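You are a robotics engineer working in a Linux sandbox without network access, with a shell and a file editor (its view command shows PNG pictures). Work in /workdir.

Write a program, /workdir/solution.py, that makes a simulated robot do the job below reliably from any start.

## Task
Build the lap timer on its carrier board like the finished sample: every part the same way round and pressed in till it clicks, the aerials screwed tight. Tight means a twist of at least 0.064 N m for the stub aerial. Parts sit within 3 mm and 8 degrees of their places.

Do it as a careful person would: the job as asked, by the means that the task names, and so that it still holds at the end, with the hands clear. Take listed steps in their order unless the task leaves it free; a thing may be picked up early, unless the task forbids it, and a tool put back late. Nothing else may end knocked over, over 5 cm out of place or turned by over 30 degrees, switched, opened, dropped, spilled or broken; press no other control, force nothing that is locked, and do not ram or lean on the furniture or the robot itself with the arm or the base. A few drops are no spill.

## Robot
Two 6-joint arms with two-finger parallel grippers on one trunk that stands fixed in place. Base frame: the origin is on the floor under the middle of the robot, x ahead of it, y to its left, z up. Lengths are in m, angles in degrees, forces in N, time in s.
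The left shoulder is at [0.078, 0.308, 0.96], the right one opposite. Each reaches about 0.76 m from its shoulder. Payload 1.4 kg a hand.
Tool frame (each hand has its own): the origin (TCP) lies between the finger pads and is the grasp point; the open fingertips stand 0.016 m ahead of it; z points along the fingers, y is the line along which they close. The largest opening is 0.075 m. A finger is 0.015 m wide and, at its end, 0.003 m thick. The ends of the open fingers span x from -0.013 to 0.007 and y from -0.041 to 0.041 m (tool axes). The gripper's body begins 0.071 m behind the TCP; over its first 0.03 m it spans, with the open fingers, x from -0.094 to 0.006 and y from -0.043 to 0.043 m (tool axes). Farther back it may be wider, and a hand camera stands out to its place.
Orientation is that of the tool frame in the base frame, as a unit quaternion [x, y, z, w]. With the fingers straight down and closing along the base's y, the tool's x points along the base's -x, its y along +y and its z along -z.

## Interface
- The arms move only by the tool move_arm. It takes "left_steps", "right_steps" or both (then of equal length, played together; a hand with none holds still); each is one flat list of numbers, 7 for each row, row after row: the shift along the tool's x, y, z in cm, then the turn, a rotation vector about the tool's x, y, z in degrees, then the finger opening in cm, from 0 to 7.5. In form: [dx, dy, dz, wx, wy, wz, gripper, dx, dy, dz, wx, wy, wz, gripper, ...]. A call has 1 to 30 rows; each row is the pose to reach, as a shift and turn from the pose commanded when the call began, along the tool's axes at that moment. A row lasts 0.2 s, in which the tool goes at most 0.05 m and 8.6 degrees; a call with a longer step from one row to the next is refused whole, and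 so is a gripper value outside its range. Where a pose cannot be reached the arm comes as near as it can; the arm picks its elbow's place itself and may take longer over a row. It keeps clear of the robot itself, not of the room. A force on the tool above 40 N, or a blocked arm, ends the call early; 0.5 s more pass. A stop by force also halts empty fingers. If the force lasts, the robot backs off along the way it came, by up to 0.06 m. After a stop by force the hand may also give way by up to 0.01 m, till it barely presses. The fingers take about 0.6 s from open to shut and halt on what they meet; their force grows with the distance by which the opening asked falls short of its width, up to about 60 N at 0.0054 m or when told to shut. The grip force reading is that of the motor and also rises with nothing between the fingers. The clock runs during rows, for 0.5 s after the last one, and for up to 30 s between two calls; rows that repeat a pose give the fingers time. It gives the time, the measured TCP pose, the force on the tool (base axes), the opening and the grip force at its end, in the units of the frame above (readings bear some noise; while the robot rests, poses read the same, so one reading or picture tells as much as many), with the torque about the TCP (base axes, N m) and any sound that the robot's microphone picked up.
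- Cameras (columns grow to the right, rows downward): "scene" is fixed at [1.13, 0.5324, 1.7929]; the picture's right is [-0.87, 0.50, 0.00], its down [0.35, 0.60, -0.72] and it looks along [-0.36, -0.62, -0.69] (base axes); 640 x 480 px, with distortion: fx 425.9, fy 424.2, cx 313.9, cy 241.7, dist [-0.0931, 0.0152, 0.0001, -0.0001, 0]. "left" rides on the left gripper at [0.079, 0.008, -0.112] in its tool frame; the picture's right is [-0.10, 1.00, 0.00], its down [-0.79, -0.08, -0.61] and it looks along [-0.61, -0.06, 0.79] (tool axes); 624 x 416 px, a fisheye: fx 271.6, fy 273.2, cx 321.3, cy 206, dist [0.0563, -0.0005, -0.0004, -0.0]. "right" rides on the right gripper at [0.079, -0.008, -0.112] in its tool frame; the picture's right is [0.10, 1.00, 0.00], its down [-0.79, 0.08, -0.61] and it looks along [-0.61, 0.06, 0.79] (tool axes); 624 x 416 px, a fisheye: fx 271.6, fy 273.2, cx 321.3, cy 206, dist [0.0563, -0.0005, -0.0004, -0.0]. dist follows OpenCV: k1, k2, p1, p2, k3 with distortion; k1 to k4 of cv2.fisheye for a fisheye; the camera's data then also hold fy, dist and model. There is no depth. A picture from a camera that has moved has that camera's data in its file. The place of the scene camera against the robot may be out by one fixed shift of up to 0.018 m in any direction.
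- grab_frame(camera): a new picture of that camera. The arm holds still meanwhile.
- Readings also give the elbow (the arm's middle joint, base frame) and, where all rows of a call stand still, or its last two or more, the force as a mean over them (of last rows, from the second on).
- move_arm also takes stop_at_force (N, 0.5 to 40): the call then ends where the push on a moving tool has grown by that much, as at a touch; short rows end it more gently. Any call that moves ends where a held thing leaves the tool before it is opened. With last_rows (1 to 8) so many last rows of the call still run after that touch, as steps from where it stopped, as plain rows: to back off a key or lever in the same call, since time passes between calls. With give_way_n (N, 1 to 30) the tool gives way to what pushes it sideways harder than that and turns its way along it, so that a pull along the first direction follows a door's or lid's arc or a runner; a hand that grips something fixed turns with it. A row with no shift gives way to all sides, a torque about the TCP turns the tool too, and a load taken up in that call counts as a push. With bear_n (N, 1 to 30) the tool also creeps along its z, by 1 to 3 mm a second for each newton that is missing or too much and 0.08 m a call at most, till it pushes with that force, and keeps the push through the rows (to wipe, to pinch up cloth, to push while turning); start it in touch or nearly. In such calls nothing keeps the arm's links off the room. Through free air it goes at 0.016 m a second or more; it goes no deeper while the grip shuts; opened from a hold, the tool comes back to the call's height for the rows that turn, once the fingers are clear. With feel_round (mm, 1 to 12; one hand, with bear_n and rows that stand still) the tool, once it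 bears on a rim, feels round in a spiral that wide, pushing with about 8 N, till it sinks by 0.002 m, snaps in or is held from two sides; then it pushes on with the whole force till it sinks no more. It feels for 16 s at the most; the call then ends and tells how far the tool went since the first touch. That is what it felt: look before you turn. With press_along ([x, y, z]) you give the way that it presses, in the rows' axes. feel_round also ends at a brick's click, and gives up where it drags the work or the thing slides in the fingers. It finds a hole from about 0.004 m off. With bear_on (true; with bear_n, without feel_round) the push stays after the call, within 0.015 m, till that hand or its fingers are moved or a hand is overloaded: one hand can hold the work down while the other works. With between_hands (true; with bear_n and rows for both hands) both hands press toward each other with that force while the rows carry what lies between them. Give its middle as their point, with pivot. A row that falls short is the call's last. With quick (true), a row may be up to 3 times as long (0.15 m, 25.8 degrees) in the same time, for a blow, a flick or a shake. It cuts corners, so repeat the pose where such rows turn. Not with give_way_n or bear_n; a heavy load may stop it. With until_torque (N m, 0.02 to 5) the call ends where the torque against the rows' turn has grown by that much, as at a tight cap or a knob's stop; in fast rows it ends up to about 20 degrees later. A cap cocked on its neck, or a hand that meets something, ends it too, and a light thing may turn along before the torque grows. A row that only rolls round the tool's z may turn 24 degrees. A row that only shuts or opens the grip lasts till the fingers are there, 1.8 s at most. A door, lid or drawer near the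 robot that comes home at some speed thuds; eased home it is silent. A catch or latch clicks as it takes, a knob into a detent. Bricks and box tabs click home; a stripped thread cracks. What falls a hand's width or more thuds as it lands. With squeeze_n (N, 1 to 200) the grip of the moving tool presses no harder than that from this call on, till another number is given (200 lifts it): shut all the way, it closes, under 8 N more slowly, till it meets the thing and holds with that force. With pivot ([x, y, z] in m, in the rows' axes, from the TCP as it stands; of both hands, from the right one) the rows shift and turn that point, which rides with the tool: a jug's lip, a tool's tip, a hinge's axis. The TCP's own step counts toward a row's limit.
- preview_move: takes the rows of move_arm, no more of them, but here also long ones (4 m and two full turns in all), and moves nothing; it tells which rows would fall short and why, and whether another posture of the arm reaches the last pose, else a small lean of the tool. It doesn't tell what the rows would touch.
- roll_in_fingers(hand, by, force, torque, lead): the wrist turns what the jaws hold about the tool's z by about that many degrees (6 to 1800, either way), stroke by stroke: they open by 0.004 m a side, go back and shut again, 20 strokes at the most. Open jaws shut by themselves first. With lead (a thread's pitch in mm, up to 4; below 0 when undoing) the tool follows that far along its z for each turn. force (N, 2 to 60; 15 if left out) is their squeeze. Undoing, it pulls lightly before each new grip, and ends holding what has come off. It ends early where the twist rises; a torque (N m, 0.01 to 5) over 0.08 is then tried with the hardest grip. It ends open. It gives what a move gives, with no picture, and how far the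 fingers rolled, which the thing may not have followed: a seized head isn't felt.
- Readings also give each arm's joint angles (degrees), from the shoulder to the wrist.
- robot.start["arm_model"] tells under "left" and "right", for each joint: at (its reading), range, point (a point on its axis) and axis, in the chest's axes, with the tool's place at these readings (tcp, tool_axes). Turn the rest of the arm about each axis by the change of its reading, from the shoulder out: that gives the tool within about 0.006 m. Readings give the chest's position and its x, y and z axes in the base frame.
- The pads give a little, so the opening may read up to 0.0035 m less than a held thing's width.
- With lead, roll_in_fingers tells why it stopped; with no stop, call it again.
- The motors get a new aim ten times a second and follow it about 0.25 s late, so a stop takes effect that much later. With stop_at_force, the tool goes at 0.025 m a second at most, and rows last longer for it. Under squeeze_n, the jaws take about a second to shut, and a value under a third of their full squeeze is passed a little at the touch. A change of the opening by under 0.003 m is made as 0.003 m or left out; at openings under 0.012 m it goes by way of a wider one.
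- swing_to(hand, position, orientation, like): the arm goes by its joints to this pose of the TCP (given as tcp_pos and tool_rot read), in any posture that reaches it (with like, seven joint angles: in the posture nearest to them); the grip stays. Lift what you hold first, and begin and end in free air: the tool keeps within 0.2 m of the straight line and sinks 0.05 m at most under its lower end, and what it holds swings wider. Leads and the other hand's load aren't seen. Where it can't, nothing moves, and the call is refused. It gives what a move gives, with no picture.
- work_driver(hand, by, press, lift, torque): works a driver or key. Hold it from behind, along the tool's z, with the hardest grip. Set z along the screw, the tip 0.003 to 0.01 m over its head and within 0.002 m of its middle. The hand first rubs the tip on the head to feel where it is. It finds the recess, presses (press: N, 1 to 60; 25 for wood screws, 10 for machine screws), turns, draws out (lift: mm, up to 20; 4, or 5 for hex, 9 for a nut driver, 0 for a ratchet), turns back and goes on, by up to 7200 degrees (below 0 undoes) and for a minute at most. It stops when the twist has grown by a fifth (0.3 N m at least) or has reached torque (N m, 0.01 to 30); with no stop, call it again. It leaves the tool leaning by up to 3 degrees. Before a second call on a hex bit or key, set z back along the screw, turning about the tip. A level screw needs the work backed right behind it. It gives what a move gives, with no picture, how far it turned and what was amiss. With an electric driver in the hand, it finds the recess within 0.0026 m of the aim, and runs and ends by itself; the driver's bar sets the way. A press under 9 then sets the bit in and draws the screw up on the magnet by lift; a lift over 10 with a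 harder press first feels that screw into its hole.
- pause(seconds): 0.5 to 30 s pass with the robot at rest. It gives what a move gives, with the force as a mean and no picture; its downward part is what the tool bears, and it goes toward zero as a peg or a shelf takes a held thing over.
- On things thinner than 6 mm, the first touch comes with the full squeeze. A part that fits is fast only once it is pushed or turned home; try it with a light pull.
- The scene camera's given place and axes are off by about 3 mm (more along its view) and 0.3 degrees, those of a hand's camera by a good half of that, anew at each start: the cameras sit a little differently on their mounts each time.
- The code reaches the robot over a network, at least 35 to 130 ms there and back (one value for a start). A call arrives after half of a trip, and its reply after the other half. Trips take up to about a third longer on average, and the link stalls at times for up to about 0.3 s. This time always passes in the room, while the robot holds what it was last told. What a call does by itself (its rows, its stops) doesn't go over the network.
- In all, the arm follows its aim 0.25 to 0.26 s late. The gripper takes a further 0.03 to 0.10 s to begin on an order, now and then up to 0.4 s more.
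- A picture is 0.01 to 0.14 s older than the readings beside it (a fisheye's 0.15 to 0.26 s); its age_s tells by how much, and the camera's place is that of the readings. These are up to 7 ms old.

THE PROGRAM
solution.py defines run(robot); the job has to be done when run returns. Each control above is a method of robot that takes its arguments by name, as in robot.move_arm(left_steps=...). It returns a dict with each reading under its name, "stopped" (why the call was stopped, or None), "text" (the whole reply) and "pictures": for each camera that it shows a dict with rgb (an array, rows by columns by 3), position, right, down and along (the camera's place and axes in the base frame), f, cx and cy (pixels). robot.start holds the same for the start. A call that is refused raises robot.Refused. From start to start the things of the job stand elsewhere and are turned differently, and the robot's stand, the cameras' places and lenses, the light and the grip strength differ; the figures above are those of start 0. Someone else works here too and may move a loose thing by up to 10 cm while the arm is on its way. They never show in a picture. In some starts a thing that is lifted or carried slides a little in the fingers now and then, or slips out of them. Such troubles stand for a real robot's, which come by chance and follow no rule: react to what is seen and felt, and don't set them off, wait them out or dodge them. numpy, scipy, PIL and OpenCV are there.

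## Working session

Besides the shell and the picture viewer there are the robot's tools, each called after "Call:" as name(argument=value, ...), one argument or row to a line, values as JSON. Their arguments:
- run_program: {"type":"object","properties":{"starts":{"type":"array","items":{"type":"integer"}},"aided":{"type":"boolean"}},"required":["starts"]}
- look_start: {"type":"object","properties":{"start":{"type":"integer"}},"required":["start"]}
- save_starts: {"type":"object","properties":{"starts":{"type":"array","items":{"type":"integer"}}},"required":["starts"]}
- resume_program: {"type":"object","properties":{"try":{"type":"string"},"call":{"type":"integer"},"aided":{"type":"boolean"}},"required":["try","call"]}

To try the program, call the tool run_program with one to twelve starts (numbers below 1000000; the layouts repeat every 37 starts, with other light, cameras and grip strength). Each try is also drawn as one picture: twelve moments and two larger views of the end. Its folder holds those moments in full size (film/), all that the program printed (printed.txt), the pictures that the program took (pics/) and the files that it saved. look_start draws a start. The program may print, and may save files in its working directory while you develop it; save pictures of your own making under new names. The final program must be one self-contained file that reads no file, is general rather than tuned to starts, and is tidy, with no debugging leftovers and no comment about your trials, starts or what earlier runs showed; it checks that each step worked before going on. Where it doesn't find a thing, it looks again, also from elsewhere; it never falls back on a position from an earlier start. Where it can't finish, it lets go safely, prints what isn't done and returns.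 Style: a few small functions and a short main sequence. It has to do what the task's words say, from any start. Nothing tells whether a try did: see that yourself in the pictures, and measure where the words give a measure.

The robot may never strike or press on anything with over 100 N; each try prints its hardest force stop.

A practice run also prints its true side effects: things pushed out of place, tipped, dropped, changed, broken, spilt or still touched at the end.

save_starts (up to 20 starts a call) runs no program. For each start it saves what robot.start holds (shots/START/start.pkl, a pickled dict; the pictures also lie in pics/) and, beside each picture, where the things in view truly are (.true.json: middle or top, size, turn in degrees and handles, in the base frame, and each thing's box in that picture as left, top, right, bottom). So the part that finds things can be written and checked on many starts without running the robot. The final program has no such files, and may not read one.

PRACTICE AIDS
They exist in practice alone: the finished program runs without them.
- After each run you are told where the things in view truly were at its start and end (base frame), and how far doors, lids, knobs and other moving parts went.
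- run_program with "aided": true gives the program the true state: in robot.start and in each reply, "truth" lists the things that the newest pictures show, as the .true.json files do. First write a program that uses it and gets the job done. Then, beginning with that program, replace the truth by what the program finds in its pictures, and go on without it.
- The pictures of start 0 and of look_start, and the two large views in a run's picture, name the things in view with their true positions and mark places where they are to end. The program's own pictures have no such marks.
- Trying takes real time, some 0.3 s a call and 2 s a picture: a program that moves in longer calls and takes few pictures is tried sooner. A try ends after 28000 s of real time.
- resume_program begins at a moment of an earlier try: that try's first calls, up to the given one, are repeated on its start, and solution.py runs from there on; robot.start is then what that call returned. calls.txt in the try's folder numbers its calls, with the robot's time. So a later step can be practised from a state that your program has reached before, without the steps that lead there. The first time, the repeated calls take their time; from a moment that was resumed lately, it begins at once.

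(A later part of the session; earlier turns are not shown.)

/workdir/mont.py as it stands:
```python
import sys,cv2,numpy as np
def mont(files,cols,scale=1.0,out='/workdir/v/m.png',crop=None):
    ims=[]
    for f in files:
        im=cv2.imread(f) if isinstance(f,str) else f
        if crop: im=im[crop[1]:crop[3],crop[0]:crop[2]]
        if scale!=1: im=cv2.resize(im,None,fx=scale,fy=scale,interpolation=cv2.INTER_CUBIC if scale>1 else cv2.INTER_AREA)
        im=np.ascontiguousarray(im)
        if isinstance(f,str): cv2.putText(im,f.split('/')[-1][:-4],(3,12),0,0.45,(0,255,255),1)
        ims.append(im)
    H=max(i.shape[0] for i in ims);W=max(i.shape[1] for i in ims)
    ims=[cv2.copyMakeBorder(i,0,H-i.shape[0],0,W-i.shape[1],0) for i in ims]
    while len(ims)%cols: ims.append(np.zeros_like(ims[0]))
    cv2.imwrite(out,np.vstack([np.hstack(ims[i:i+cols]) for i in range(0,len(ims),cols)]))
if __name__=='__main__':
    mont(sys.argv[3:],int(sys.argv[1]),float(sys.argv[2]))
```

```bash
cd /workdir; cat src/h_*.py; cat dev/hooks.py
```

```text
# ---------------------------------------------------------------- taking parts and fitting them

SQUEEZE = 60
TOUCH, BEAR, DRAG = 2.5, 6, 4.2  # N: to rest a part on its socket, to keep it down, to slide it
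SHORT = 2.5  # how far short of its socket a part is set down before it is slid there
DITHER = (0, 1, -1, 0)  # try by try: what the camera judges least well is varied
THREAD, TIGHT = 1460, .09  # the turn that runs an aerial down to its stop, and the twist in N m that proves it tight


class Hold:
    """A part on its way in a hand."""

    def __init__(self, bench, arm, part, grasp):
        self.bench, self.arm, self.part, self.grasp = bench, arm, part, grasp
        self.kind, self.planned, self.home = part.kind, grasp.pose, part.pose
        self.drift = np.eye(4)  # from the pictures' frame to that of the arm's readings

    def reach(self):
        """Brings the open fingers round the part, by a last look from just over it."""
        arm, part, grasp = self.arm, self.part, self.grasp
        self.bench.rig.use(arm)
        arm.opening = grasp.width + PLAY
        arm.hover(at(z=26) @ part.pose @ grasp.pose)
        view = self.bench.look(arm)
        if self.bench.refine(view, part, 10) < .4:
            raise Trouble('the %s does not lie as it did' % self.kind.name)
        grasp.pose = turn('z', -gap(self.home, part.pose)[5] * self.kind.round) @ grasp.pose
        hand = arm.pose @ inv(view.tool) @ part.pose @ grasp.pose
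        miss = arm.lower(hand, 26)
        if 2 < np.abs(miss).max() < 5:
            miss = arm.lower(hand, 26)
        if np.abs(miss).max() > 5:
            raise Trouble('the hand did not get down to the %s' % self.kind.name)
        grasp.pose = grasp.pose @ at(*-(miss @ hand[:3, :3]) * [1, 0, 1])

    def take(self):
        self.reach()
        self.arm.grip(0, squeeze_n=SQUEEZE)
        self.check_grip()
        if not self.comes_free():
            raise Trouble('the %s does not come up' % self.kind.name)
        self.bench.loose.remove(self.part)
        self.arm.load, self.arm.heard = put(inv(self.grasp.pose), corners(self.kind.solids)), ''
        self.arm.lift(22)
        self.sight(depth_trust=.5)

    def check_grip(self):
        if not -3.6 < self.arm.width - self.grasp.width < 1.5:
            raise Trouble('the hand does not hold the %s squarely' % self.kind.name)

    def comes_free(self):
        """Eases off and pulls lightly. Tells whether the hand rose."""
        self.arm.play(self.arm.joints, 10, rest=0)
        start = self.arm.pose
        self.arm.go(at(z=13) @ start, stride=6, rest=0)
        return self.arm.pose[2, 3] - start[2, 3] > 4

    def find(self, view):
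        """Fits the part in the fingers to a picture; more freely if it seems to have slid."""
        expected, pads = view.tool @ inv(self.grasp.pose), self.grasp.pose @ at(z=12)
        self.part.pose = expected
        match, seen = self.bench.locate(view, self.part, expected, spread(2, .7, 2, 1, 3, 1, pose=pads), 6)
        for tilt in (0, 12, -12) if match < .6 else ():
            self.part.pose = guess = expected @ pads @ turn('y', tilt) @ inv(pads)
            other = self.bench.locate(view, self.part, guess, spread(5, .7, 5, 1, 8, 1, pose=pads), 18)
            match, seen = other if other[0] > match + .1 else (match, seen)
        return match, seen

    def sight(self, resting=None, depth_trust=.15):
        """Measures the part in the fingers. Gives how the arm's readings stand against the picture.

        A picture tells little of the part's distance; the height of the pose in which it is resting tells more.
        """
        arm, part = self.arm, self.part
        self.check_grip()
        part.pose = arm.pose @ inv(self.grasp.pose)
        view = self.bench.look(arm, [part])
        expected, (match, seen) = view.tool @ inv(self.grasp.pose), self.find(view)
        if match < .25:
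            raise Trouble('the %s has shifted in the fingers' % self.kind.name)
        spin = gap(expected, seen)[5] * (self.kind is BUZZER)
        axes = facing(view.camera, put(expected, [0, 0, self.kind.size[2] / 2]))
        change = gap(axes, seen @ turn('z', -spin) @ inv(expected) @ axes)
        change *= np.where(abs(change) > 5, 1, [1, 1, depth_trust, .5, .5, .5])
        change[2:] *= np.clip((match - .3) / .3, 0, 1)
        if resting is not None and view.information is not None:
            too_low = resting[2, 3] - (axes @ step(change) @ inv(axes) @ expected)[2, 3]
            change[2] += too_low * (abs(too_low) < 4) * axes[2, 2] / (axes[2, 2] ** 2 + .06)
        part.pose = axes @ step(change) @ inv(axes) @ expected @ turn('z', spin)
        self.grasp.pose = inv(part.pose) @ view.tool
        return arm.pose @ inv(view.tool)

    def rough_grasp(self):
        """The grasp to plan with: the planned one unless the part lies quite otherwise in the fingers."""
        return self.planned if norm(gap(self.planned, self.grasp.pose) / [4, 4, 4, 8, 8, 8]) < 1 else self.grasp.pose

    def hand(self, pose):
        return self.drift @ pose @ self.grasp.pose

    def let_go(self):
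        self.arm.grip(self.arm.opening or min(self.arm.width + PLAY, 75))
        self.arm.load = np.zeros((0, 3))
        self.arm.lift(20, 10)
        self.arm.rise()

    def set_down(self, planner):
        """Lays the part on the best free spot, or else back where it was."""
        pose = planner.best_stage(self.arm, self.rough_grasp(), self.grasp.width)
        if pose is None:
            self.grasp.pose, pose = self.planned, planner.best_stage(self.arm, self.planned, self.grasp.width)
        self.drift, self.part.pose = np.eye(4), self.home if pose is None else pose
        self.arm.hover(at(z=9) @ self.hand(self.part.pose))
        self.arm.lower(at(z=-5) @ self.hand(self.part.pose), 16, True)
        self.let_go()
        self.bench.loose.append(self.part)

    def abandon(self, planner):
        """Frees the hand after a mishap, and notes where to look for the part."""
        arm, part = self.arm, self.part
        if part not in self.bench.loose:
            for _ in range(3):
                with suppress(Trouble):
                    if arm.width > 3 and self.comes_free():
                        return self.set_down(planner)
            tips = put(arm.pose, [0, 0, 12])
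            part.pose = at(*tips[:2], max(height_at(self.bench.ground, tips), BENCH)) @ rests(self.kind)[0]
            self.bench.loose.append(part)
        self.let_go()


class Fitting:
    """A held part's way into its seat. The soft arm is steered by the forces that it is to put on the part's foot."""

    def __init__(self, hold, seat, terrain):
        self.hold, self.arm, self.kind, self.seat, self.terrain = hold, hold.arm, hold.kind, seat, terrain
        self.hollow, self.twist = min(self.kind.lean) < 0, 0
        points = corners(moved(seat, self.kind.solids))
        foot = points[points[:, 2] < points[:, 2].min() + .2]
        self.centre = (foot.min(0) + foot.max(0)) / 2
        self.foot = (foot - self.centre) * (.3 if self.hollow else 1)
        self.across = facing(seat @ hold.grasp.pose @ self.arm.mount(self.arm.errors), self.centre)[:3, 0]
        self.away = np.cross(UP, self.across)

    def pose(self, shift=0, lean=np.zeros(3), twist=0.0):
        """The part at the socket's mouth, leant along a level vector so that its lowest edge is at the rim."""
        attitude = step(np.r_[0, 0, 0, np.cross(UP, lean)]) @ turn('z', twist + self.twist)
        place = self.centre + shift + UP * (self.kind.rim - put(attitude, self.foot)[:, 2].min())
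        return self.hold.bench.carrier @ at(*place) @ attitude @ at(*-self.centre) @ self.seat

    def pushing(self, pose, force):
        return self.arm.pushing(self.hold.hand(pose), put(self.hold.drift @ pose @ inv(self.seat), self.centre), force)

    def hindrance(self, poses):
        """What speaks against the hand's poses with the part in these."""
        hands = np.array(poses) @ self.hold.grasp.pose
        return self.terrain.cost(hands, self.hold.grasp.width).clip(0, 80) + (6 - self.arm.slack(hands)).clip(0) ** 2

    def ways_in(self):
        """The pairs of level ways along which the part can be slid into its socket, the best first."""
        signs = [np.c_[[a, b]] for a in (1, -1) for b in (1, -1)]
        pairs = [sign * self.away for sign in signs[::3]] if self.hollow else [sign * np.eye(3)[:2] for sign in signs]
        pairs = [ways * np.c_[np.not_equal(self.kind.lean, 0)] for ways in pairs]
        costs = self.hindrance([self.pose(-SHORT * ways.sum(0), self.kind.lean @ ways) for ways in pairs])
        return [pairs[i] for i in np.argsort(costs) if costs[i] < costs.min() + 8]

    def gauge(self, ways):
        """Takes the part's measure over the socket and, resting on the rim, beside it."""
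        hold, aside = self.hold, self.across * np.copysign(SHORT, self.across @ ways.sum(0))
        self.arm.hover(at(z=5) @ hold.hand(self.pose(aside, self.kind.lean @ ways)))
        hold.drift = hold.sight()
        if self.hindrance([self.pose(-UP * self.kind.rim)])[0] >= 80:
            raise Trouble('the %s cannot go in as it is held' % self.kind.name)
        if self.kind is not CELL:
            beside = self.pose(aside, self.kind.lean @ ways)
            self.arm.lower(hold.hand(beside), 8, True)
            self.arm.play(self.pushing(beside, -TOUCH * UP), 4)
            hold.sight(beside)
            self.arm.play(self.arm.joints, 10, rest=0)
            self.arm.go(at(z=6) @ self.arm.pose, stride=6, rest=0)

    def hook(self, ways, aim):
        """Sets the dipped edge into the socket, slides it to one wall and along that to the next, and rights the part."""
        short, lean, along_wall = ways * SHORT / (1 + self.hollow), self.kind.lean @ ways, ways[1] + ways[0] / 3
        moves = [(self.pose(aim - short.sum(0), lean), 0), (self.pose(aim - short[1], lean), ways[0]),
                 (self.pose(aim, lean), along_wall / norm(along_wall))]
        wiggle = 4 if self.kind is BUZZER else 1.5
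        moves += [(self.pose(aim, lean * share, twist * wiggle), ways.sum(0) * share / 4)
                  for share, twist in ((.7, 0), (.35, 0), (0, 1), (0, -1), (0, 0))]
        self.arm.lower(self.hold.hand(moves[0][0]), 8, True)
        self.arm.sweep([self.pushing(pose, DRAG * way - BEAR * UP) for pose, way in moves], (6, 6, 6, 3, 2, 2, 3, 2))

    def enter(self, attempt):
        """Brings the part into the mouth of its socket, each time in another way."""
        pairs, self.twist = self.ways_in(), 6 * DITHER[attempt] * (self.kind is BUZZER)
        self.gauge(pairs[attempt % len(pairs)])
        self.hook(pairs[attempt % len(pairs)], 2 * DITHER[attempt] * self.away)

    def press(self, force, rocking):
        """Presses ever harder, rocking the part by so many degrees, and eases off. Tells whether it has clicked."""
        home, count = -UP * self.kind.rim, 20 if rocking else 9
        leans = turn('z', np.arange(count) * 36)[:, :3, 0] * rocking
        forces = np.linspace(BEAR + 2 * rocking, force, count)
        commands = [self.pushing(self.pose(home, lean), -push * UP) for lean, push in zip(leans, forces)]
        self.arm.sweep([*commands, self.pushing(self.pose(home), 0 * UP)], [2] + [1] * (count - 1) + [6])
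        return 'snap' in self.arm.heard or 'click' in self.arm.heard

    def plug(self):
        """Presses the part in. Tells whether it clicked."""
        for attempt in range(len(DITHER)):
            if attempt == 0 or self.hold.comes_free():
                self.enter(attempt)
            if self.press(21, 0) or self.press(28, 3):
                return True
        if self.hold.comes_free():
            raise Trouble('the %s did not go into its socket' % self.kind.name)
        return False

    def start_thread(self):
        for attempt in range(len(DITHER)):
            self.enter(attempt)
            self.hold.sight()
            if -1 < self.hold.part.pose[2, 3] - self.seat[2, 3] < self.kind.rim - 1.3:
                return
            self.hold.comes_free()
        raise Trouble('the aerial did not go onto its stud')

    def screw(self):
        """Screws the aerial on, stroke by stroke. Tells whether it stood the twist that makes it tight."""
        self.start_thread()
        arm, poses = self.arm, [self.pose(UP * (2 - self.kind.rim), twist=-angle) for angle in range(0, 125, 5)]
        poses = poses[:max(np.argmax(np.r_[self.hindrance(poses), np.inf] > 14), 5)]
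        turned = 0
        while turned < THREAD + 900:
            down = turned >= THREAD
            stroke = poses if down else poses[:(THREAD - turned) // 5 + 1]
            commands = [self.pushing(pose, -UP * (1 if turned > 200 else 4)) for pose in stroke]
            options = dict(swing=4, until_torque=TIGHT) if down else {}
            arm.play(commands, rest=0, squeeze_n=40 if down else 22, **options)
            if down and arm.stopped:
                return True
            turned += 5 * (len(stroke) - 1) * (not arm.stopped) or 5
            arm.play(self.pushing(stroke[-1], 0 * UP), 30, rest=0)
            arm.grip(self.hold.grasp.width + PLAY + 3, rest=0)
            arm.play([arm.solve(self.hold.hand(pose)) for pose in stroke[::-1]], rest=0)
            arm.grip(0, squeeze_n=40 if turned >= THREAD else 22, rest=0)
            self.hold.check_grip()
        return False


# ---------------------------------------------------------------- the job

# Parts at the back come first, while the hand still has room there.
ORDER = [(FUSE, 0), (BUZZER, 0), *[(kind, row) for kind in (AERIAL, RECEIVER) for row in (1, 2, 0, 3)],
         *[(kind, 0) for kind in (POWER, DISPLAY, PROCESSOR, LOGGER, CELL)], (CELL, 1), (KNOB, 0), (START_CAP, 0), (STOP_CAP, 0)]
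PATIENCE = 6500  # seconds after which nothing new is begun


def choose(bench, kind, seat):
    """The loose part of this kind that is easiest to bring to the seat, and the arm to look at it with."""
    plans = [(part, *Planner(bench, kind, seat, [part]).first_step(part)) for part in bench.loose_of(kind)]
    part, arm, grasp, _ = min(plans, key=lambda plan: min(plan[2].cost, 200) - 8 * min(plan[0].quality, .6))
    return part, arm if grasp.cost < np.inf else bench.rig.arm_near(part.middle)


def in_the_way(bench, part, seat, cost):
    """A loose part that has to be cleared away before this one can go to the seat, if any."""
    for other in bench.loose:
        from_part, from_seat = (norm((other.middle - point)[:2]) for point in (part.middle, origin(seat)))
        if other is not part and (from_seat < 25 or cost > BLOCKED and min(from_part, from_seat) < 80):
            if from_seat < 25 or Planner(bench, part.kind, seat, [part, other]).first_step(part)[1].cost < cost - 15:
                return other


def carry(bench, planner, part, seat):
    """Takes a part and fits it or lays it down on its way. Tells whether it is on its seat now."""
    arm, grasp, fits = planner.first_step(part)
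    if grasp.cost == np.inf:
        raise Trouble('the %s cannot be gripped as it lies' % part.kind.name)
    hold, hand = Hold(bench, arm, part, grasp), part.pose @ grasp.pose
    try:
        hold.take()
        twin = planner.best_seat(arm, hold.rough_grasp(), grasp.width) if fits else None
        if twin is None:
            hold.set_down(planner)
            return False
        fitting, hand = Fitting(hold, seat @ twin, planner.at_seat), seat @ twin @ grasp.pose
        fast = fitting.screw() if part.kind is AERIAL else fitting.plug()
    except Exception:
        bench.failures.append(hand)
        hold.abandon(planner)
        raise
    bench.fitted.append(Part(part.kind, seat @ twin, fast))
    bench.update()
    hold.let_go()
    return True


def advance(bench, kind, seat, angle):
    """Makes one move toward filling a seat. Tells whether it is filled now."""
    if not bench.loose_of(kind):
        bench.search(kind, angle)
    part = bench.spot(*choose(bench, kind, bench.carrier @ seat), angle)
    planner = Planner(bench, kind, bench.carrier @ seat, [part])
    arm, grasp, _ = planner.first_step(part)
    other = in_the_way(bench, part, planner.seat, grasp.cost)
    if other:
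        part, reserved = bench.spot(other, bench.rig.arm_near(other.middle), angle), grow(height_map(part.solids), 70) > -100
        planner = Planner(bench, part.kind, None, [part], reserved)
    return carry(bench, planner, part, seat)


def install(bench, kind, seat, angle):
    """Fills a seat, looking from another side after each mishap. Tells whether that worked."""
    for _ in range(12):
        if bench.rig.time > PATIENCE:
            break
        try:
            if advance(bench, kind, seat, angle):
                return True
        except Missing as trouble:
            print(trouble)
            break
        except Exception as trouble:
            print(trouble)
            angle += 1
    return False


def run(robot):
    bench, todo = Bench(Rig(robot)), list(ORDER)
    try:
        for arm in bench.rig.arms:
            bench.rig.calibrate(arm)
            bench.survey(arm)
        for angle in range(3):
            for kind, row in list(todo):
                if (kind is not LOGGER or (PROCESSOR, 0) not in todo) and install(bench, kind, kind.seats[row], angle):
                    todo.remove((kind, row))
        for arm in bench.rig.arms:
            arm.park()
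    except Trouble as trouble:
        print(trouble)
    undone = [kind.name + ' not fitted' for kind, _ in todo]
    undone += [part.kind.name + ' not proved fast' for part in bench.fitted if not part.quality]
    print('Not done: ' + ', '.join(undone) if undone else 'The lap timer is built.')
import pickle,time,sys,traceback,copy
np.set_printoptions(precision=1,suppress=True,linewidth=200,legacy='1.25')
LOG=dict(views=[],states={},fits=[]);T0=time.time()
class Proxy:
    def __init__(s,r): s.r=r;s.start=r.start;s.Refused=r.Refused;s.n=0;s.last=r.start;s.truth=None
    def __getattr__(s,k):
        f=getattr(s.r,k)
        def g(**kw):
            s.n+=1
            try: r=f(**kw)
            except s.Refused as e: say('   REFUSED',k,str(e)[:200]);raise
            if 'time' in r: s.last=r
            if r.get('truth'): s.truth=r['truth']
            ex={a:b for a,b in r.items() if ('out of reach' in a or a in('stopped','heard')) and b}
            if ex: say('   <%s>'%k,str(ex)[:260])
            return r
        return g
PX=[None];BENCHES=[None]
TR=open('trace.txt','w')
def say(*a): print('[%d %.0f %.0f/%.0f]'%(PX[0].n,PX[0].last['time'],time.time()-T0,time.process_time()),*a,flush=True,file=TR)
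def wrap(cls,name,after=None,before=None):
    f=getattr(cls,name) if cls else globals()[name]
    def g(*a,**k):
        c=before(*a,**k) if before else None
        r=f(*a,**k)
        if after: after(r,c,*a,**k)
        return r
    setattr(cls,name,g) if cls else globals().__setitem__(name,g)
def hd(h): return 'p%.0f y%.0f l%.0f'%(np.degrees(np.arcsin(-h[2,0])),np.degrees(np.arctan2(-h[0,1],h[1,1])),np.degrees(np.arcsin(h[2,1])))
def pd(p): return '%s %s yaw %.0f tilt %.0f q%.2f'%(p.kind.name,p.middle,np.degrees(np.arctan2(*(p.pose[1::-1,0] if abs(p.pose[2,2])>.7 else p.pose[1::-1,2]))),np.degrees(np.arccos(np.clip(p.pose[2,2],-1,1))),p.quality)
def wgap(a,b): return np.r_[origin(b)-origin(a),Rotation.from_matrix(b[:3,:3]@a[:3,:3].T).as_rotvec(degrees=True)]
def snap_parts(P): return [(KINDS.index(p.kind),p.pose,p.quality) for p in P]
def _look(v,c,s):
    b=BENCHES[0];LOG['views'].append(dict(n=PX[0].n,arm=s.name,view=v,cam0=v.camera,truth=PX[0].truth,base=s.rig.base,carrier=b.carrier,loose=snap_parts(b.loose),fitted=snap_parts(b.fitted),tray=b.tray[0].corners[0]-TRAY[0].corners[0],mat=b.mat[0].corners[0]-MAT[0].corners[0]))
wrap(Arm,'look',_look)
def _locate(r,c,s,view,part,guess,prior,*a,**k):
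    LOG['fits'].append(dict(view=len(LOG['views'])-1,kind=KINDS.index(part.kind),start=c,guess=guess,prior=prior,pose=r[1],match=r[0]))
    say('   locate v%d m%.2f'%(len(LOG['views'])-1,r[0]),'moved',wgap(c,r[1]),'reg',None if view.information is None else wgap(LOG['views'][-1]['cam0']@inv(view.mount),view.tool))
wrap(Bench,'locate',_locate,lambda s,view,part,*a,**k:part.pose)
wrap(Bench,'scan',lambda r,c,s,v,centre,radius:say(' scan v%d'%(len(LOG['views'])-1),centre,[pd(p) for p in s.loose if p not in c] if radius<100 else [p.kind.name[:9] for p in s.loose if p not in c]),lambda s,*a:list(s.loose))
wrap(Hold,'take',lambda r,c,s:say('  taken w%.1f'%s.arm.width,'slip',gap(s.planned,s.grasp.pose)),lambda s:say(' take',pd(s.part),s.arm.name,hd(s.part.pose@s.grasp.pose),'cost %.1f'%s.grasp.cost))
wrap(Planner,'best_seat',lambda r,c,s,arm,g,w:say('  goal SEAT',None if r is None else (hd(s.seat@r@g),'slack %.0f'%arm.slack(s.seat@r@g))))
wrap(Planner,'best_stage',lambda r,c,s,arm,g,w:say('  goal stage',None if r is None else (origin(r),hd(r@g),'slack %.0f'%arm.slack(r@g))))
wrap(Hold,'comes_free',lambda r,c,s:say('   FREE',r,'%.1f'%(s.arm.pose[2,3]-c)),lambda s:s.arm.pose[2,3])
wrap(Hold,'abandon',None,lambda s,p:say('  ABANDON w%.1f'%s.arm.width,origin(s.arm.pose)))
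wrap(Hold,'find',lambda r,c,s,v:LOG.__setitem__('last',r))
wrap(Bench,'search',None,lambda s,k,a:say(' SEARCH',k.name,a))
wrap(None,'in_the_way',lambda r,c,*a:r and say(' BLOCKER',pd(r),a[-1]))
def print(*a,file=None,**k):
    import builtins
    if file: return builtins.print(*a,file=file,**k)
    e=sys.exc_info()[1]
    say('TROUBLE' if e else 'RESULT',*a,'' if e is None or isinstance(e,Trouble) else 'Error '+traceback.format_exc()[-900:])
    if not e: builtins.print(*a)
    elif not isinstance(e,(Trouble,PX[0].Refused)):
        LOG['bugs']=LOG.get('bugs',0)+1
        if LOG['bugs']>2: raise e
def truth_near(b,p):
    T=[t for t in PX[0].truth or [] if t['name']==NAMES[KINDS.index(p.kind)]]
    t=min(T,key=lambda t:norm(put(b.rig.base,np.multiply(t['centre'],1e3))-p.middle),default=None)
    return t and (put(b.rig.base,np.multiply(t['centre'],1e3)),t['yaw'],t['tilt'])
NAMES=['yellow fuse','round buzzer','stub aerial','video receiver module','red power module','blue display module','green processor module','purple logger module','round cell','menu knob','green key cap','red key cap']
def off(h,pose,seat): return gap(h.bench.carrier@at(*origin(seat)),pose@inv(seat)@at(*origin(seat)))
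def felt(f): return off(f.hold,inv(f.hold.drift)@f.arm.pose@inv(f.hold.grasp.pose),f.seat)
def _sight(r,c,s,resting=None,**k):
    seat=min(s.kind.seats,key=lambda t:norm(origin(t)-origin(s.part.pose)));m,raw=LOG['last']
    if norm(origin(seat)-origin(s.part.pose))<35 and not k:
        seat=min((seat@turn('z',a*360/s.kind.symmetry) for a in range(s.kind.symmetry)),key=lambda t:norm(off(s,s.part.pose,t)[3:]))
        say('   AT' if resting is None else '   ON',off(s,s.part.pose,seat),'raw',off(s,raw,seat),'slip',gap(s.planned,s.grasp.pose),'m%.2f'%m,'' if resting is None else 'want z%.1f'%off(s,resting,seat)[2])
    if s.kind is BUZZER: say('   SPIN',pd(s.part),truth_near(s.bench,s.part))
wrap(Hold,'sight',_sight)
wrap(Fitting,'hook',lambda r,c,s,w,aim:say('   HOOKED',w.sum(0)[:2],aim[:2],felt(s)))
wrap(Fitting,'press',lambda r,c,s,*a:say('   PUSH',a[0],r,felt(s)))
wrap(Fitting,'screw',lambda r,c,s:say('   SCREWED',r,felt(s),truth_near(s.hold.bench,s.hold.part)))
wrap(Arm,'lower',lambda r,c,s,p,h,t=False:say('   lower',h,int(t),r,'lag',(s.lag*10)))
wrap(Bench,'look',lambda r,c,s,*a:say('   CARRIER',gap(np.eye(4),s.carrier)) if c is not s.carrier else 0,lambda s,*a:s.carrier)
ARMKEYS=('errors','tcp_sightings','opening','load','aim','lag','stopped','lens')
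def save_state(b,**extra):
    LOG['states'][PX[0].n]=copy.deepcopy(dict(base=b.rig.base,arms=[{k:(vars(a)[k] if k!='lens' else dict(f=a.lens.focal[0],fy=a.lens.focal[1],cx=a.lens.centre[0],cy=a.lens.centre[1],dist=a.lens.dist)) for k in ARMKEYS} for a in b.rig.arms],sightings=[b.rig.sightings[a] for a in b.rig.arms],carrier=b.carrier,failures=b.failures,missed=snap_parts(b.missed),loose=snap_parts(b.loose),fitted=snap_parts(b.fitted),tray=b.tray[0].corners[0]-TRAY[0].corners[0],mat=b.mat[0].corners[0]-MAT[0].corners[0],extra=extra,time=PX[0].last['time']))
def restore(robot,folder,n):
    d=pickle.load(open(f'/workdir/runs/{folder}/log.pkl','rb'))['states'][n]
    rig=Rig.__new__(Rig);rig.robot=robot;rig.time=0;rig.base=d['base'];arms=[]
    for (name,side),x in zip((('right',-1),('left',1)),d['arms']):
        a=Arm.__new__(Arm);vars(a).update(x,rig=rig,name=name,side=side);a.lens=Lens(dict(x['lens'],rgb=np.zeros((416,624,3))));a.joints=a.aim;a.width=a.opening;a.heard='';arms.append(a)
        if name+'_tcp_pos' in robot.start: a.note(robot.start)
    rig.arms=tuple(arms);rig.sightings=dict(zip(arms,d['sightings']));b=BENCHES[0]=Bench(rig)
    b.loose,b.fitted=([Part(KINDS[k],p,q) for k,p,q in d[w]] for w in('loose','fitted'));b.tray=moved(at(*d['tray']),TRAY);b.mat=moved(at(*d['mat']),MAT);b.carrier=d['carrier'];b.failures=d['failures'];b.missed=[Part(KINDS[k],p,q) for k,p,q in d['missed']];b.update();robot.n=n;b.extra=d.get('extra',{})
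    return b
def find_state(robot):
    import glob
    for f in sorted(glob.glob('/workdir/runs/0[2-9]*/calls.txt'))[::-1]:
        for l in open(f):
            w=l.split()
            if len(w)>2 and w[0].isdigit() and abs(float(w[1])-robot.start['time'])<.06:
                try:
                    b=restore(robot,f.split('/')[-2],int(w[0]))
                    if max(np.abs(a.aim-a.joints).max() for a in b.rig.arms)<4: say('RESUMED',f,w[0]);return b,f.split('/')[-2],int(w[0])
                except (KeyError,FileNotFoundError): pass
def dump(b):
    V=[dict({k:x for k,x in d.items() if k!='view'},camera=d['view'].camera,mount=d['view'].mount,opening=d['view'].opening,joints=d['view'].joints,information=d['view'].information) for d in LOG['views']]
    save_state(b);rig=b.rig
    pickle.dump(dict(LOG,views=V,base=rig.base,lens={a.name:dict(f=a.lens.focal[0],fy=a.lens.focal[1],cx=a.lens.centre[0],cy=a.lens.centre[1],dist=a.lens.dist) for a in rig.arms},errors={a.name:a.errors for a in rig.arms},tcp={a.name:a.tcp_sightings for a in rig.arms},sightings={a.name:rig.sightings[a] for a in rig.arms}),open('log.pkl','wb'))
wrap(None,'install',None,lambda b,k,seat,a:say('INSTALL',k.name,origin(seat)))
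wrap(None,'advance',None,lambda b,*a:save_state(b))
wrap(Bench,'__init__',lambda r,c,s,rig:BENCHES.__setitem__(0,s))
def begin(robot):
    b=Bench(Rig(robot))
    for arm in b.rig.arms: b.rig.calibrate(arm);b.survey(arm)
    for p in b.loose: say('   ',pd(p))
    return b
_run=run
def run(robot):
    robot=PX[0]=Proxy(robot)
    try: globals().get('main',_run)(robot)
    except Exception: say(traceback.format_exc());print(traceback.format_exc()[-400:])
    finally: say('END');dump(BENCHES[0])
```

```bash
cd /workdir; cat tr.sh sm.py dl.py; for s in 37 76 114 153 191 231 310 349 434; do echo == $s; python sm.py 028 $s; done 2>&1 | cut -c1-200 | head -190
```

```text
#!/bin/bash
# tr.sh folder [pattern]
grep -E "${2:-INSTALL|TROUBLE|<move|REFUSED|goal|Error}" runs/$1/trace.txt | sed -E 's/^\[([0-9]+) [0-9]+ [0-9\/]+\] +/\1 /; s/ +/ /g; s/\[ /[/g; s/; the commanded pose is now the measured one//; s/hand out of reach, approached as far as the arm can/OOR/; s/\(1 is at the shoulder\)//' | cut -c1-${3:-170}
"""sm.py RUN [start]: one line per seat"""
import sys,re,glob
for f in sorted(glob.glob(f'runs/{int(sys.argv[1]):03d}_start{sys.argv[2] if len(sys.argv)>2 else "*"}/trace.txt'),key=lambda f:int(f.split('start')[1].split('/')[0])):
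    print('==',f.split('/')[1],end='');out=[];t0=None
    for l in open(f):
        m=re.match(r'\[(\d+) (\d+) (\d+)/(\d+)\] +(.*)',l)
        if not m: continue
        n,t,w,c,r=m.groups()
        if r.startswith('INSTALL'): out.append([f'{n}@{t} '+r[8:].split('[')[0].split()[-1 if 'module' not in r and 'cap' not in r else 0][:5]])
        elif r.startswith('END'): out.append([f'END {n} calls {t}s wall {w} cpu {c}'])
        elif not out: continue
        elif r.startswith('take '): out[-1].append('T'+re.search(r' p(-?\d+)',r).group(1))
        elif r.startswith('goal stage'): out[-1].append('>st')
        elif r.startswith('goal SEAT'): out[-1].append('>'+(re.search(r"p(-?\d+)",r).group(1) if 'None' not in r else 'None'))
        elif r.startswith('HOOKED'): out[-1].append('h')
        elif r.startswith('PUSH'): w=r.split();out[-1].append(('!' if w[1]=='21' else '!!') if w[2]=='True' else '' if w[1]=='21' else 'x')
        elif r.startswith('SCREWED'): out[-1].append('S' if 'True' in r[:14] else 'S?')
        elif r.startswith('FREE False'): out[-1].append('(held)')
        elif r.startswith('TROUBLE'): out[-1].append(f'[{n} '+re.sub(r'^TROUBLE (the )?(stub aerial|video receiver|power module|\w+) ','',r).strip()[:22]+']')
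        elif r.startswith(('SEARCH','BLOCKER','CARRIER','REFUSED')): out[-1].append(r[:4])
        elif r.startswith('<'):
            if 'left the' in r or 'thud' in r or 'limit' in r or 'reach' in r or 'crack' in r: out[-1].append(f'<{n} '+' '.join(k for k in('left the','thud','limit','reach','crack') if k in r)+'>')
    print('\n  '+'\n  '.join(' '.join(x for x in o if x) for o in out if len(o)>1 or 'END' in o[0]))
from lib import *
import pickle,glob,json,common_dev
from mont import mont
np.set_printoptions(precision=2,suppress=True,linewidth=170,legacy='1.25')
_L={}
def lens_of(folder,arm):
    if (folder,arm) not in _L:
        j=json.load(open(sorted(glob.glob(f'{folder}/pics/*_{arm}.json'))[0]));j['rgb']=np.zeros((416,624,3));_L[folder,arm]=Lens(j)
    return _L[folder,arm]
def load(run,start='*'):
    f=sorted(glob.glob(f'/workdir/runs/{run:03d}_start{start}'))[0];d=pickle.load(open(f+'/log.pkl','rb'));d['folder']=f;return d
def view(d,i):
    v=d['views'][i];f=d['folder'];fs=sorted(x for x in glob.glob(f+'/pics/*.png') if '/000_' not in x)
    fs.sort(key=lambda x:int(x.split('/')[-1].split('_')[0]))
    return View(cv2.imread(fs[i-len(d['views'])] if i>=0 else fs[i])[:,:,::-1].copy(),lens_of(f,v['arm']),v['camera'],v['mount'],v['opening'],v['joints'])
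def ortho(v,x0,x1,y0,y1,z,res,grid=0):
    X,Y=np.meshgrid(np.arange(x1,x0,-res),np.arange(y1,y0,-res),indexing='ij')
    uv=v.pixel(np.stack([X,Y,0*X+z],-1)).astype(F32);im=cv2.remap(v.rgb[:,:,::-1].copy(),uv,None,cv2.INTER_CUBIC)
    if grid:
        for x in np.arange(np.ceil(x0/grid)*grid,x1,grid):
            for y in np.arange(np.ceil(y0/grid)*grid,y1,grid): cv2.circle(im,(int((y1-y)/res),int((x1-x)/res)),2 if x%100==0 and y%100==0 else 1,(255,255,0),-1)
    return im
def close(v,P,half=25,size=150):
    z=np.array(P,float)-origin(v.camera);z/=norm(z);x=np.cross(z,[0,0,1]);x/=norm(x);y=np.cross(z,x);k=np.linspace(-half,half,size)
    uv=v.pixel(P+k[None,:,None]*x+k[:,None,None]*y).astype(F32);return cv2.remap(v.rgb[:,:,::-1].copy(),uv,None,cv2.INTER_CUBIC)
def drawn(v,bodies,alpha=1):
    w=np.s_[0:416,0:624];D=Drawing(v.lens,[(s,inv(v.camera)@p) for s,p in bodies],w);R=mean4(D.colours[D.face]);a=mean4((D.face>0).astype(F32))[...,None]
    return View(np.clip(R if alpha==1 else v.rgb*(1-a*alpha)+R*a*alpha,0,255).astype(np.uint8),v.lens,v.camera,v.mount,v.opening,v.joints)
class FakeRobot:
    Refused=ValueError
    def __init__(s,d):
        st=int(d['folder'].split('start')[-1]);s.start=common_dev.start(st%37)
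def rig_of(d):
    rig=Rig(FakeRobot(d));rig.base=d['base']
    for a in rig.arms: a.errors=np.r_[d['errors'][a.name],0,0][:17];a.tcp_sightings=d['tcp'][a.name];rig.sightings[a]=list(d['sightings'][a.name])
    return rig
NAMES={'video receiver module':RECEIVER,'green processor module':PROCESSOR,'purple logger module':LOGGER,'blue display module':DISPLAY,'red power module':POWER,'round buzzer':BUZZER,'yellow fuse':FUSE,'round cell':CELL,'stub aerial':AERIAL,'red key cap':STOP_CAP,'green key cap':START_CAP,'menu knob':KNOB}
def centre_of(v):
    c=v.camera;r=(c@turn('x',19))[:3,2];return origin(c)-origin(c)[2]*r/r[2]
def parts_of(L): return [Part(KINDS[k],p,q) for k,p,q in L]
FURN=height_map([TABLE,LEDGE,*FIXTURES])
def bench_of(d,i):
    v=d['views'][i];b=Bench.__new__(Bench);b.loose,b.fitted=parts_of(v['loose']),parts_of(v['fitted']);b.tray=moved(at(*v['tray']),TRAY);b.carrier=v.get('carrier',np.eye(4));b.failures=[];b.furniture=FURN;b.mat=moved(at(*v.get('mat',(0,0,0))),MAT);b.rig=type('R',(),{})();b.update();return b
def fitpics(d,fits,half=22,size=130):
    ims=[]
    for f in fits:
        v=view(d,f['view']);k=KINDS[f['kind']];m=put(f['pose'],[0,0,k.size[2]/2]);b=bench_of(d,f['view']);h=half*max(k.size)/24 if half<30 else half
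        im=np.vstack([close(v,m,h,size),close(drawn(v,[(k.solids,f['pose']),(b.board(),np.eye(4)),(v.hand[:4],v.tool)]),m,h,size)])
        cv2.putText(im,f"{d['folder'].split('start')[-1]}.{f['view']} m{f['match']:.2f}",(1,10),0,.38,(255,255,0),1);ims.append(im)
    return ims
== 37
== 028_start37
  40@60 fuse T-5 >st T-35 >55 h !
  83@165 buzze T35 >35 h !
  108@213 aeria T15 >st T-40 >50 h S
  224@457 aeria T15 >st T-40 >50 h S
  355@714 aeria T20 >st T-40 >50 h h S
  479@962 aeria T-1 >st T-40 >50 h h S
  904@1503 recei CARR T35 (held) [917 does not come up] T35 (held) [929 does not come up] T45 [942 does not hold the vide] [947 is not where it was] T-0 >st T30 >30 h !
  989@1725 recei T-15 >st T30 >30 <1020 limit> >st [1029 arm was stopped on its] T30 >30 h !
  1054@1935 recei T4 [1064 did not get down to th] T8 [1073 did not get down to th] T3 [1083 did not get down to th] T21 >st T25 >25 <1113 reach> h !
  1128@2111 recei T58 >st T20 >20 h !
  1172@2210 power T15 >15 h !
  1198@2283 displ T20 >20 h x >st [1237 has shifted in the fin] T-14 >-15 h x h x (held) x (held) x (held)
  END 1288 calls 2497s wall 5863 cpu 355
== 76
== 028_start76
  40@60 fuse T15 >st T-35 >55 h !
  84@155 buzze [88 is not where it was] T19 >20 h x >st [124 cannot go in as it is ] T20 >21 h x >st [160 cannot go in as it is ] T20 >19 h x h x h x h x >st [235 did not go into its so] T20 >20 h x h
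  375@850 aeria T14 >st T-30 >60 h S
  486@1074 aeria T14 >st T-30 >60 h S
  597@1299 aeria T9 >st T-35 >55 h S
  706@1510 aeria T-0 >st T-30 >60 h S
  822@1755 recei T-0 >0 h !
  847@1809 recei T-0 >st T10 >10 h !
  889@1973 recei T10 >st T20 >20 h !
  931@2064 recei T-5 >st T20 >20 h !
  973@2151 power T-15 >st T5 >5 h !
  1015@2261 displ T0 >0 h !
  1040@2320 proce T-1 >0 h !
  1065@2373 logge T-0 >0 h x h x h x h x >st [1140 did not go into its so]
  END 1141 calls 2556s wall 6196 cpu 395
== 114
== 028_start114
  40@63 fuse T50 <48 limit> >st T-0 >0 h !
  84@158 buzze T35 >35 h x h !
  125@243 aeria T-35 >55 h h [168 does not hold the stub] BLOC T15 >st T-40 >50 h S
  317@638 aeria T-5 >st T-40 >50 h S
  428@874 aeria T3 >st T-40 >50 h h S
  550@1111 aeria T0 >st T-40 >50 h S
  660@1328 recei T26 >25 h x h !
  700@1408 recei T45 (held) [713 does not come up] T-0 >st T10 >10 h !
  756@1527 recei T30 >30 h !
  782@1580 recei T0 >st T5 >5 h !
  826@1670 power T7 >st T15 >15 h !!
  872@1768 displ T15 >15 h x h x h x h x >st [947 did not go into its so] T10 >10 h x h !!
  988@2104 proce T30 >30 h x (held) !
  1018@2179 logge SEAR T35 (held) [1032 does not come up] T35 (held) [1044 does not come up] T31 (held) [1056 does not come up] T30 (held) [1068 does not come up] T30 [1076 does not lie as it did] T45
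  END 1109 calls 2404s wall 5820 cpu 385
== 153
== 028_start153
  40@64 fuse T-20 >st T-0 >0 h !!
  85@171 buzze T20 >20 h x >st [121 cannot go in as it is ] T24 >None >st T19 >None >st T20 >20 h !
  180@367 aeria T-35 >55 h h h h S
  312@626 aeria T0 >st T-40 >50 h S
  422@854 aeria T14 >st T-40 >50 h h S
  544@1102 aeria T30 >st T-40 >50 h h S
  666@1343 recei T45 >45 h !
  692@1399 recei T21 >st T10 >10 h !
  735@1486 recei T16 >st T21 >20 h !
  779@1578 recei T-0 >st T5 >5 h !
  823@1671 power T9 >10 h !
  848@1723 displ T34 >35 h !
  874@1846 proce T40 >40 h !
  900@1903 logge T19 >st T0 >0 h x >st [955 cannot go in as it is ] T0 >0 h x (held) x (held) x (held) x (held)
  995@2136 cell T0 >0 h !
  1015@2184 cell T5 >5 h !
  1036@2229 knob T-0 >0 >st [1058 knob has shifted in th] T0 [1066 knob does not lie as i] T0 >st [1085 knob has shifted in th] [1089 knob is not where it w] T-0 >None >st T-0 >1 h x >st >st [1142 kno
  END 1143 calls 2453s wall 5953 cpu 333
== 191
== 028_start191
  40@60 fuse T50 [49 does not lie as it did] T-0 >st T50 [76 did not get down to th] T-25 >st T0 >0 h !
  120@259 buzze T30 >30 h x h x h x h x >st [195 did not go into its so] T25 >25 h !
  220@497 aeria T-35 >55 h S
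  313@688 aeria T-0 >st T-40 >50 h h S
  435@931 aeria T-5 >st T-40 >50 h S
  544@1151 aeria T0 >st T-40 >50 h h h [617 does not hold the stub] T15 >st T-40 >50 h h S
  754@1552 recei T20 >20 h !
  779@1603 recei T10 >10 h !
  804@1659 recei T25 >25 h !
  830@1713 recei T20 >st T10 >10 h !
  873@1846 power T15 >15 h !
  898@1924 displ T25 >25 h !
  924@1979 proce T30 >30 h x h !
  963@2069 logge SEAR T5 >st T-0 >0 h x h x h x h x >st [1059 did not go into its so] T-0 >0 h !
  1084@2368 cell T-1 >0 h !
  END 1105 calls 2412s wall 5997 cpu 350
== 231
== 028_start231
  40@57 fuse T10 >st T-35 >55 h !
  83@140 buzze T20 >None >st T20 >20 h x >st [138 cannot go in as it is ] T20 >None >st T20 >None >st T20 >20 h x h x (held) x h x >st [237 did not go into its so] T20 >20 h x >st [273 cannot go in as
  375@693 aeria T-1 >st T-35 >55 h S
  485@917 aeria T25 >st T-35 >55 >st [529 has shifted in the fin] T-35 >55 h S
  661@1239 aeria T20 >st T-35 >55 h S
  772@1454 aeria T-3 >st T-30 [799 did not get down to th] T-30 [808 did not get down to th] T51 [817 did not get down to th] T-30 [826 did not get down to th] T50 [835 did not get down to th] T0 >st 
  899@1722 recei T5 >5 CARR h !
  924@1786 recei T21 >20 h x h !
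  964@1874 recei T20 >20 h !
  990@2002 recei T-1 >st T20 >20 h !
  1033@2092 power T10 >10 h !
  1059@2146 displ T10 >10 h !
  1084@2198 proce T-0 >0 h !
  1110@2266 logge T4 >5 h x (held) x h x (held) x (held)
  1160@2393 cell T-0 >0 h !
  END 1181 calls 2443s wall 5876 cpu 335
== 310
== 028_start310
  40@69 fuse T15 >st T-35 >55 h !
  85@188 buzze T55 >None >st T55 >None >st T55 >None >st T55 >None >st T55 >None >st T55 >None >st T55 >None >st T55 >None >st T55 >55 h x CARR >st [260 cannot go in as it is ] [262 cannot be gripped 
  266@522 aeria T-30 [276 did not get down to th] CARR T-30 [285 did not get down to th] T19 >st T-30 >60 h h [442 does not hold the stub] BLOC CARR CARR [448 is not where it was] T45 >st T-30 >60 h h
  731@1461 aeria T25 >st T-30 >60
== 349
== 028_start349
  40@74 fuse [43 cannot be gripped as i] T45 [52 does not lie as it did] T45 [62 does not lie as it did] T45 [72 does not lie as it did] [76 is not where it was] SEAR [126 loose fuse was found]
  126@511 buzze T45 >None >st T45 >45 h x (held) x h x h x >st [213 did not go into its so] T50 >50 h x h !
  253@804 aeria T-35 >55 h [319 does not hold the stub] BLOC CARR [325 is not where it was] T50 >st T50 >50 h h h h (held) >st [415 did not go onto its st] T50 >50 h [446 does not hold the stub] BLOC 
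  668@1779 aeria CARR T50 >51 h <693 reach> [699 does not hold the stub] CARR T50 CARR [707 does not lie as it did] T50 (held) [720 does not come up] T50 (held) [733 does not come up] T-25 [743 did no
  849@2373 aeria T40 (held) [862 does not come up]
  END 863 calls 2414s wall 5779 cpu 952
== 434
== 028_start434
  40@67 fuse T5 >st T-35 >55 h !
  84@184 buzze T29 >None >st T25 >25 h x >st [138 cannot go in as it is ] T24 >None >st T24 >25 h !
  180@363 aeria T30 >st T-40 >50 h S
  292@602 aeria T0 >st T-40 >50 h S
  402@834 aeria T0 >st T-40 >50 h S
  512@1058 aeria T24 >st T35 >st T-40 >50 h CARR (held) (held) (held) [646 does not hold the stub] T14 (held) [658 does not come up] [660 cannot be gripped as i] T14 (held) [672 does not come up] T20 
  745@1540 recei T15 >15 h x h x h !
  798@1668 recei T10 >10 h !
  823@1724 recei T20 >20 h !
  849@1781 recei T-0 >st <863 left the> T10 >10 h x (held) x (held) x CARR h x >st [925 did not go into its so] T30 [934 did not get down to th] T50 [943 did not get down to th] T-13 [952 did not get 
  END 1101 calls 2517s wall 5949 cpu 433
```

```bash
cd /workdir; ls runs/028_start76/pics/*.png | wc -l; ls runs/028_start76; tail -3 runs/027_start2/trace.txt | cut -c1-200; ls runs/027_start2/pics/*.png | wc -l; tail -1 runs/026_start0/trace.txt; ls runs/026_start0/pics/*.png | wc -l; tail -25 runs/028_start310/trace.txt | cut -c1-220
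```

```text
172
calls.txt
film
film.png
log.pkl
pics
printed.txt
solution.py
trace.txt
[261 2 75/1] END
3
[63 110 165/5] END
8
[752 1507 3144/395]    locate v118 m0.25 moved [ 0.8  2.3 -0.5  2.2  3.   1. ] reg [-3.3 -0.1 -1.2  0.3 -0.2 -0.6]
[752 1507 3144/395]    locate v118 m0.15 moved [ 0.3  3.2  0.2  1.4 -1.7  5. ] reg [-3.3 -0.1 -1.2  0.3 -0.2 -0.6]
[752 1507 3145/396]    locate v118 m0.39 moved [ 2.4  1.1  0.  -0.6 -0.2 -4.1] reg [-3.3 -0.1 -1.2  0.3 -0.2 -0.6]
[752 1507 3145/396]    locate v118 m0.47 moved [-0.4  0.2 -0.  -0.1 -0.1  3.7] reg [-3.3 -0.1 -1.2  0.3 -0.2 -0.6]
[752 1507 3145/396]    locate v118 m0.24 moved [ 2.8  1.9 -0.6 -0.4 -1.7  1.3] reg [-3.3 -0.1 -1.2  0.3 -0.2 -0.6]
[752 1507 3145/396]    locate v118 m0.50 moved [-3.6  1.1 -0.2 -0.  -0.1  5.8] reg [-3.3 -0.1 -1.2  0.3 -0.2 -0.6]
[752 1507 3145/396]    locate v118 m0.35 moved [-1.   2.3 -0.1 -0.2 -0.   4.7] reg [-3.3 -0.1 -1.2  0.3 -0.2 -0.6]
[752 1507 3145/396]    locate v118 m0.24 moved [-0.2  0.7 -0.  -0.  -0.   1.6] reg [-3.3 -0.1 -1.2  0.3 -0.2 -0.6]
[752 1507 3145/396]    locate v118 m0.23 moved [ 0.4  1.4 -0.  -0.1 -0.   8.7] reg [-3.3 -0.1 -1.2  0.3 -0.2 -0.6]
[752 1507 3145/396]  scan v118 [-137.   -47.    -5.2] ['video receiver [-116.8    8.2   -4.1] yaw -170 tilt 1 q0.64', 'processor [-167.8 -108.    -4.4] yaw -85 tilt 0 q0.55', 'stub aerial [-136.5  -50.4   -5.1] yaw -151 
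[752 1507 3147/397]  take stub aerial [-136.5  -50.4   -5.1] yaw -151 tilt 90 q0.76 left p-30 y-151 l0 cost 25.5
[754 1519 3159/397]    lower 12 0 [0.6 2.6 1.9] lag [ -2.7 -11.1  15.  -12.   -0.8  -7.1]
[755 1519 3162/397]    locate v119 m0.87 moved [-0.4  0.3  0.5  0.1  0.1  0.5] reg [-4.   1.2 -3.4  0.7  0.7 -0.3]
[756 1522 3166/397]    lower 26 0 [-1.   3.7 -3.9] lag [ -5.  -11.   15.  -14.3  -2.5  -8.8]
[757 1524 3169/397]    lower 26 0 [-2.6  2.2 -3. ] lag [ -4.7 -12.4  15.  -15.   -3.5  -6.6]
[760 1528 3176/397]    FREE True 6.0
[762 1529 3181/398]    locate v120 m0.87 moved [ 1.7  0.4 -1.2 -0.7  1.2 -0.6] reg [-4.2  1.  -4.   0.9  0.5 -0.3]
[762 1529 3181/398]   taken w11.3 slip [ 1.  -0.2 -2.9  0.   0.7 -0.3]
[762 1529 3181/398]   goal SEAT ('p60 y13 l0', 'slack 13')
[764 1538 3197/398]    lower 12 0 [2.4 3.3 4.3] lag [-4.2 -4.5  1.4 -2.2 -3.5 -2.8]
[765 1538 3200/399]    locate v121 m0.87 moved [ 1.2  0.   0.2  0.1 -0.8  0.1] reg [-0.4 -1.  -0.9  0.3 -0.3 -0.9]
[765 1538 3200/399]    AT [-2.4 -2.3  4.9  2.2 -8.4 -0.9] raw [-1.5 -2.1  4.9  2.3 -8.8 -0.8] slip [ 0.9 -0.  -2.9  0.1  1.1 -0.3] m0.87 
[766 1541 3206/399]    lower 8 1 [-0.1 -0.3  0.1] lag [-4.2 -4.5  1.4 -2.2 -3.5 -2.8]
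[768 1543 3215/400]    locate v122 m0.87 moved [ 1.   0.2  0.1  0.3 -0.6  0.1] reg [ 0.5 -0.2  0.3  0.3 -0.7 -0.7]
[768 1543 3215/400]    ON [ 0.3  2.6  5.1  2.3 -8.4  0.7] raw [ 1.1  2.8  5.2  2.5 -8.7  0.8] slip [ 0.9  0.  -2.9  0.1  1.4 -0.3] m0.87 want z5.1
```

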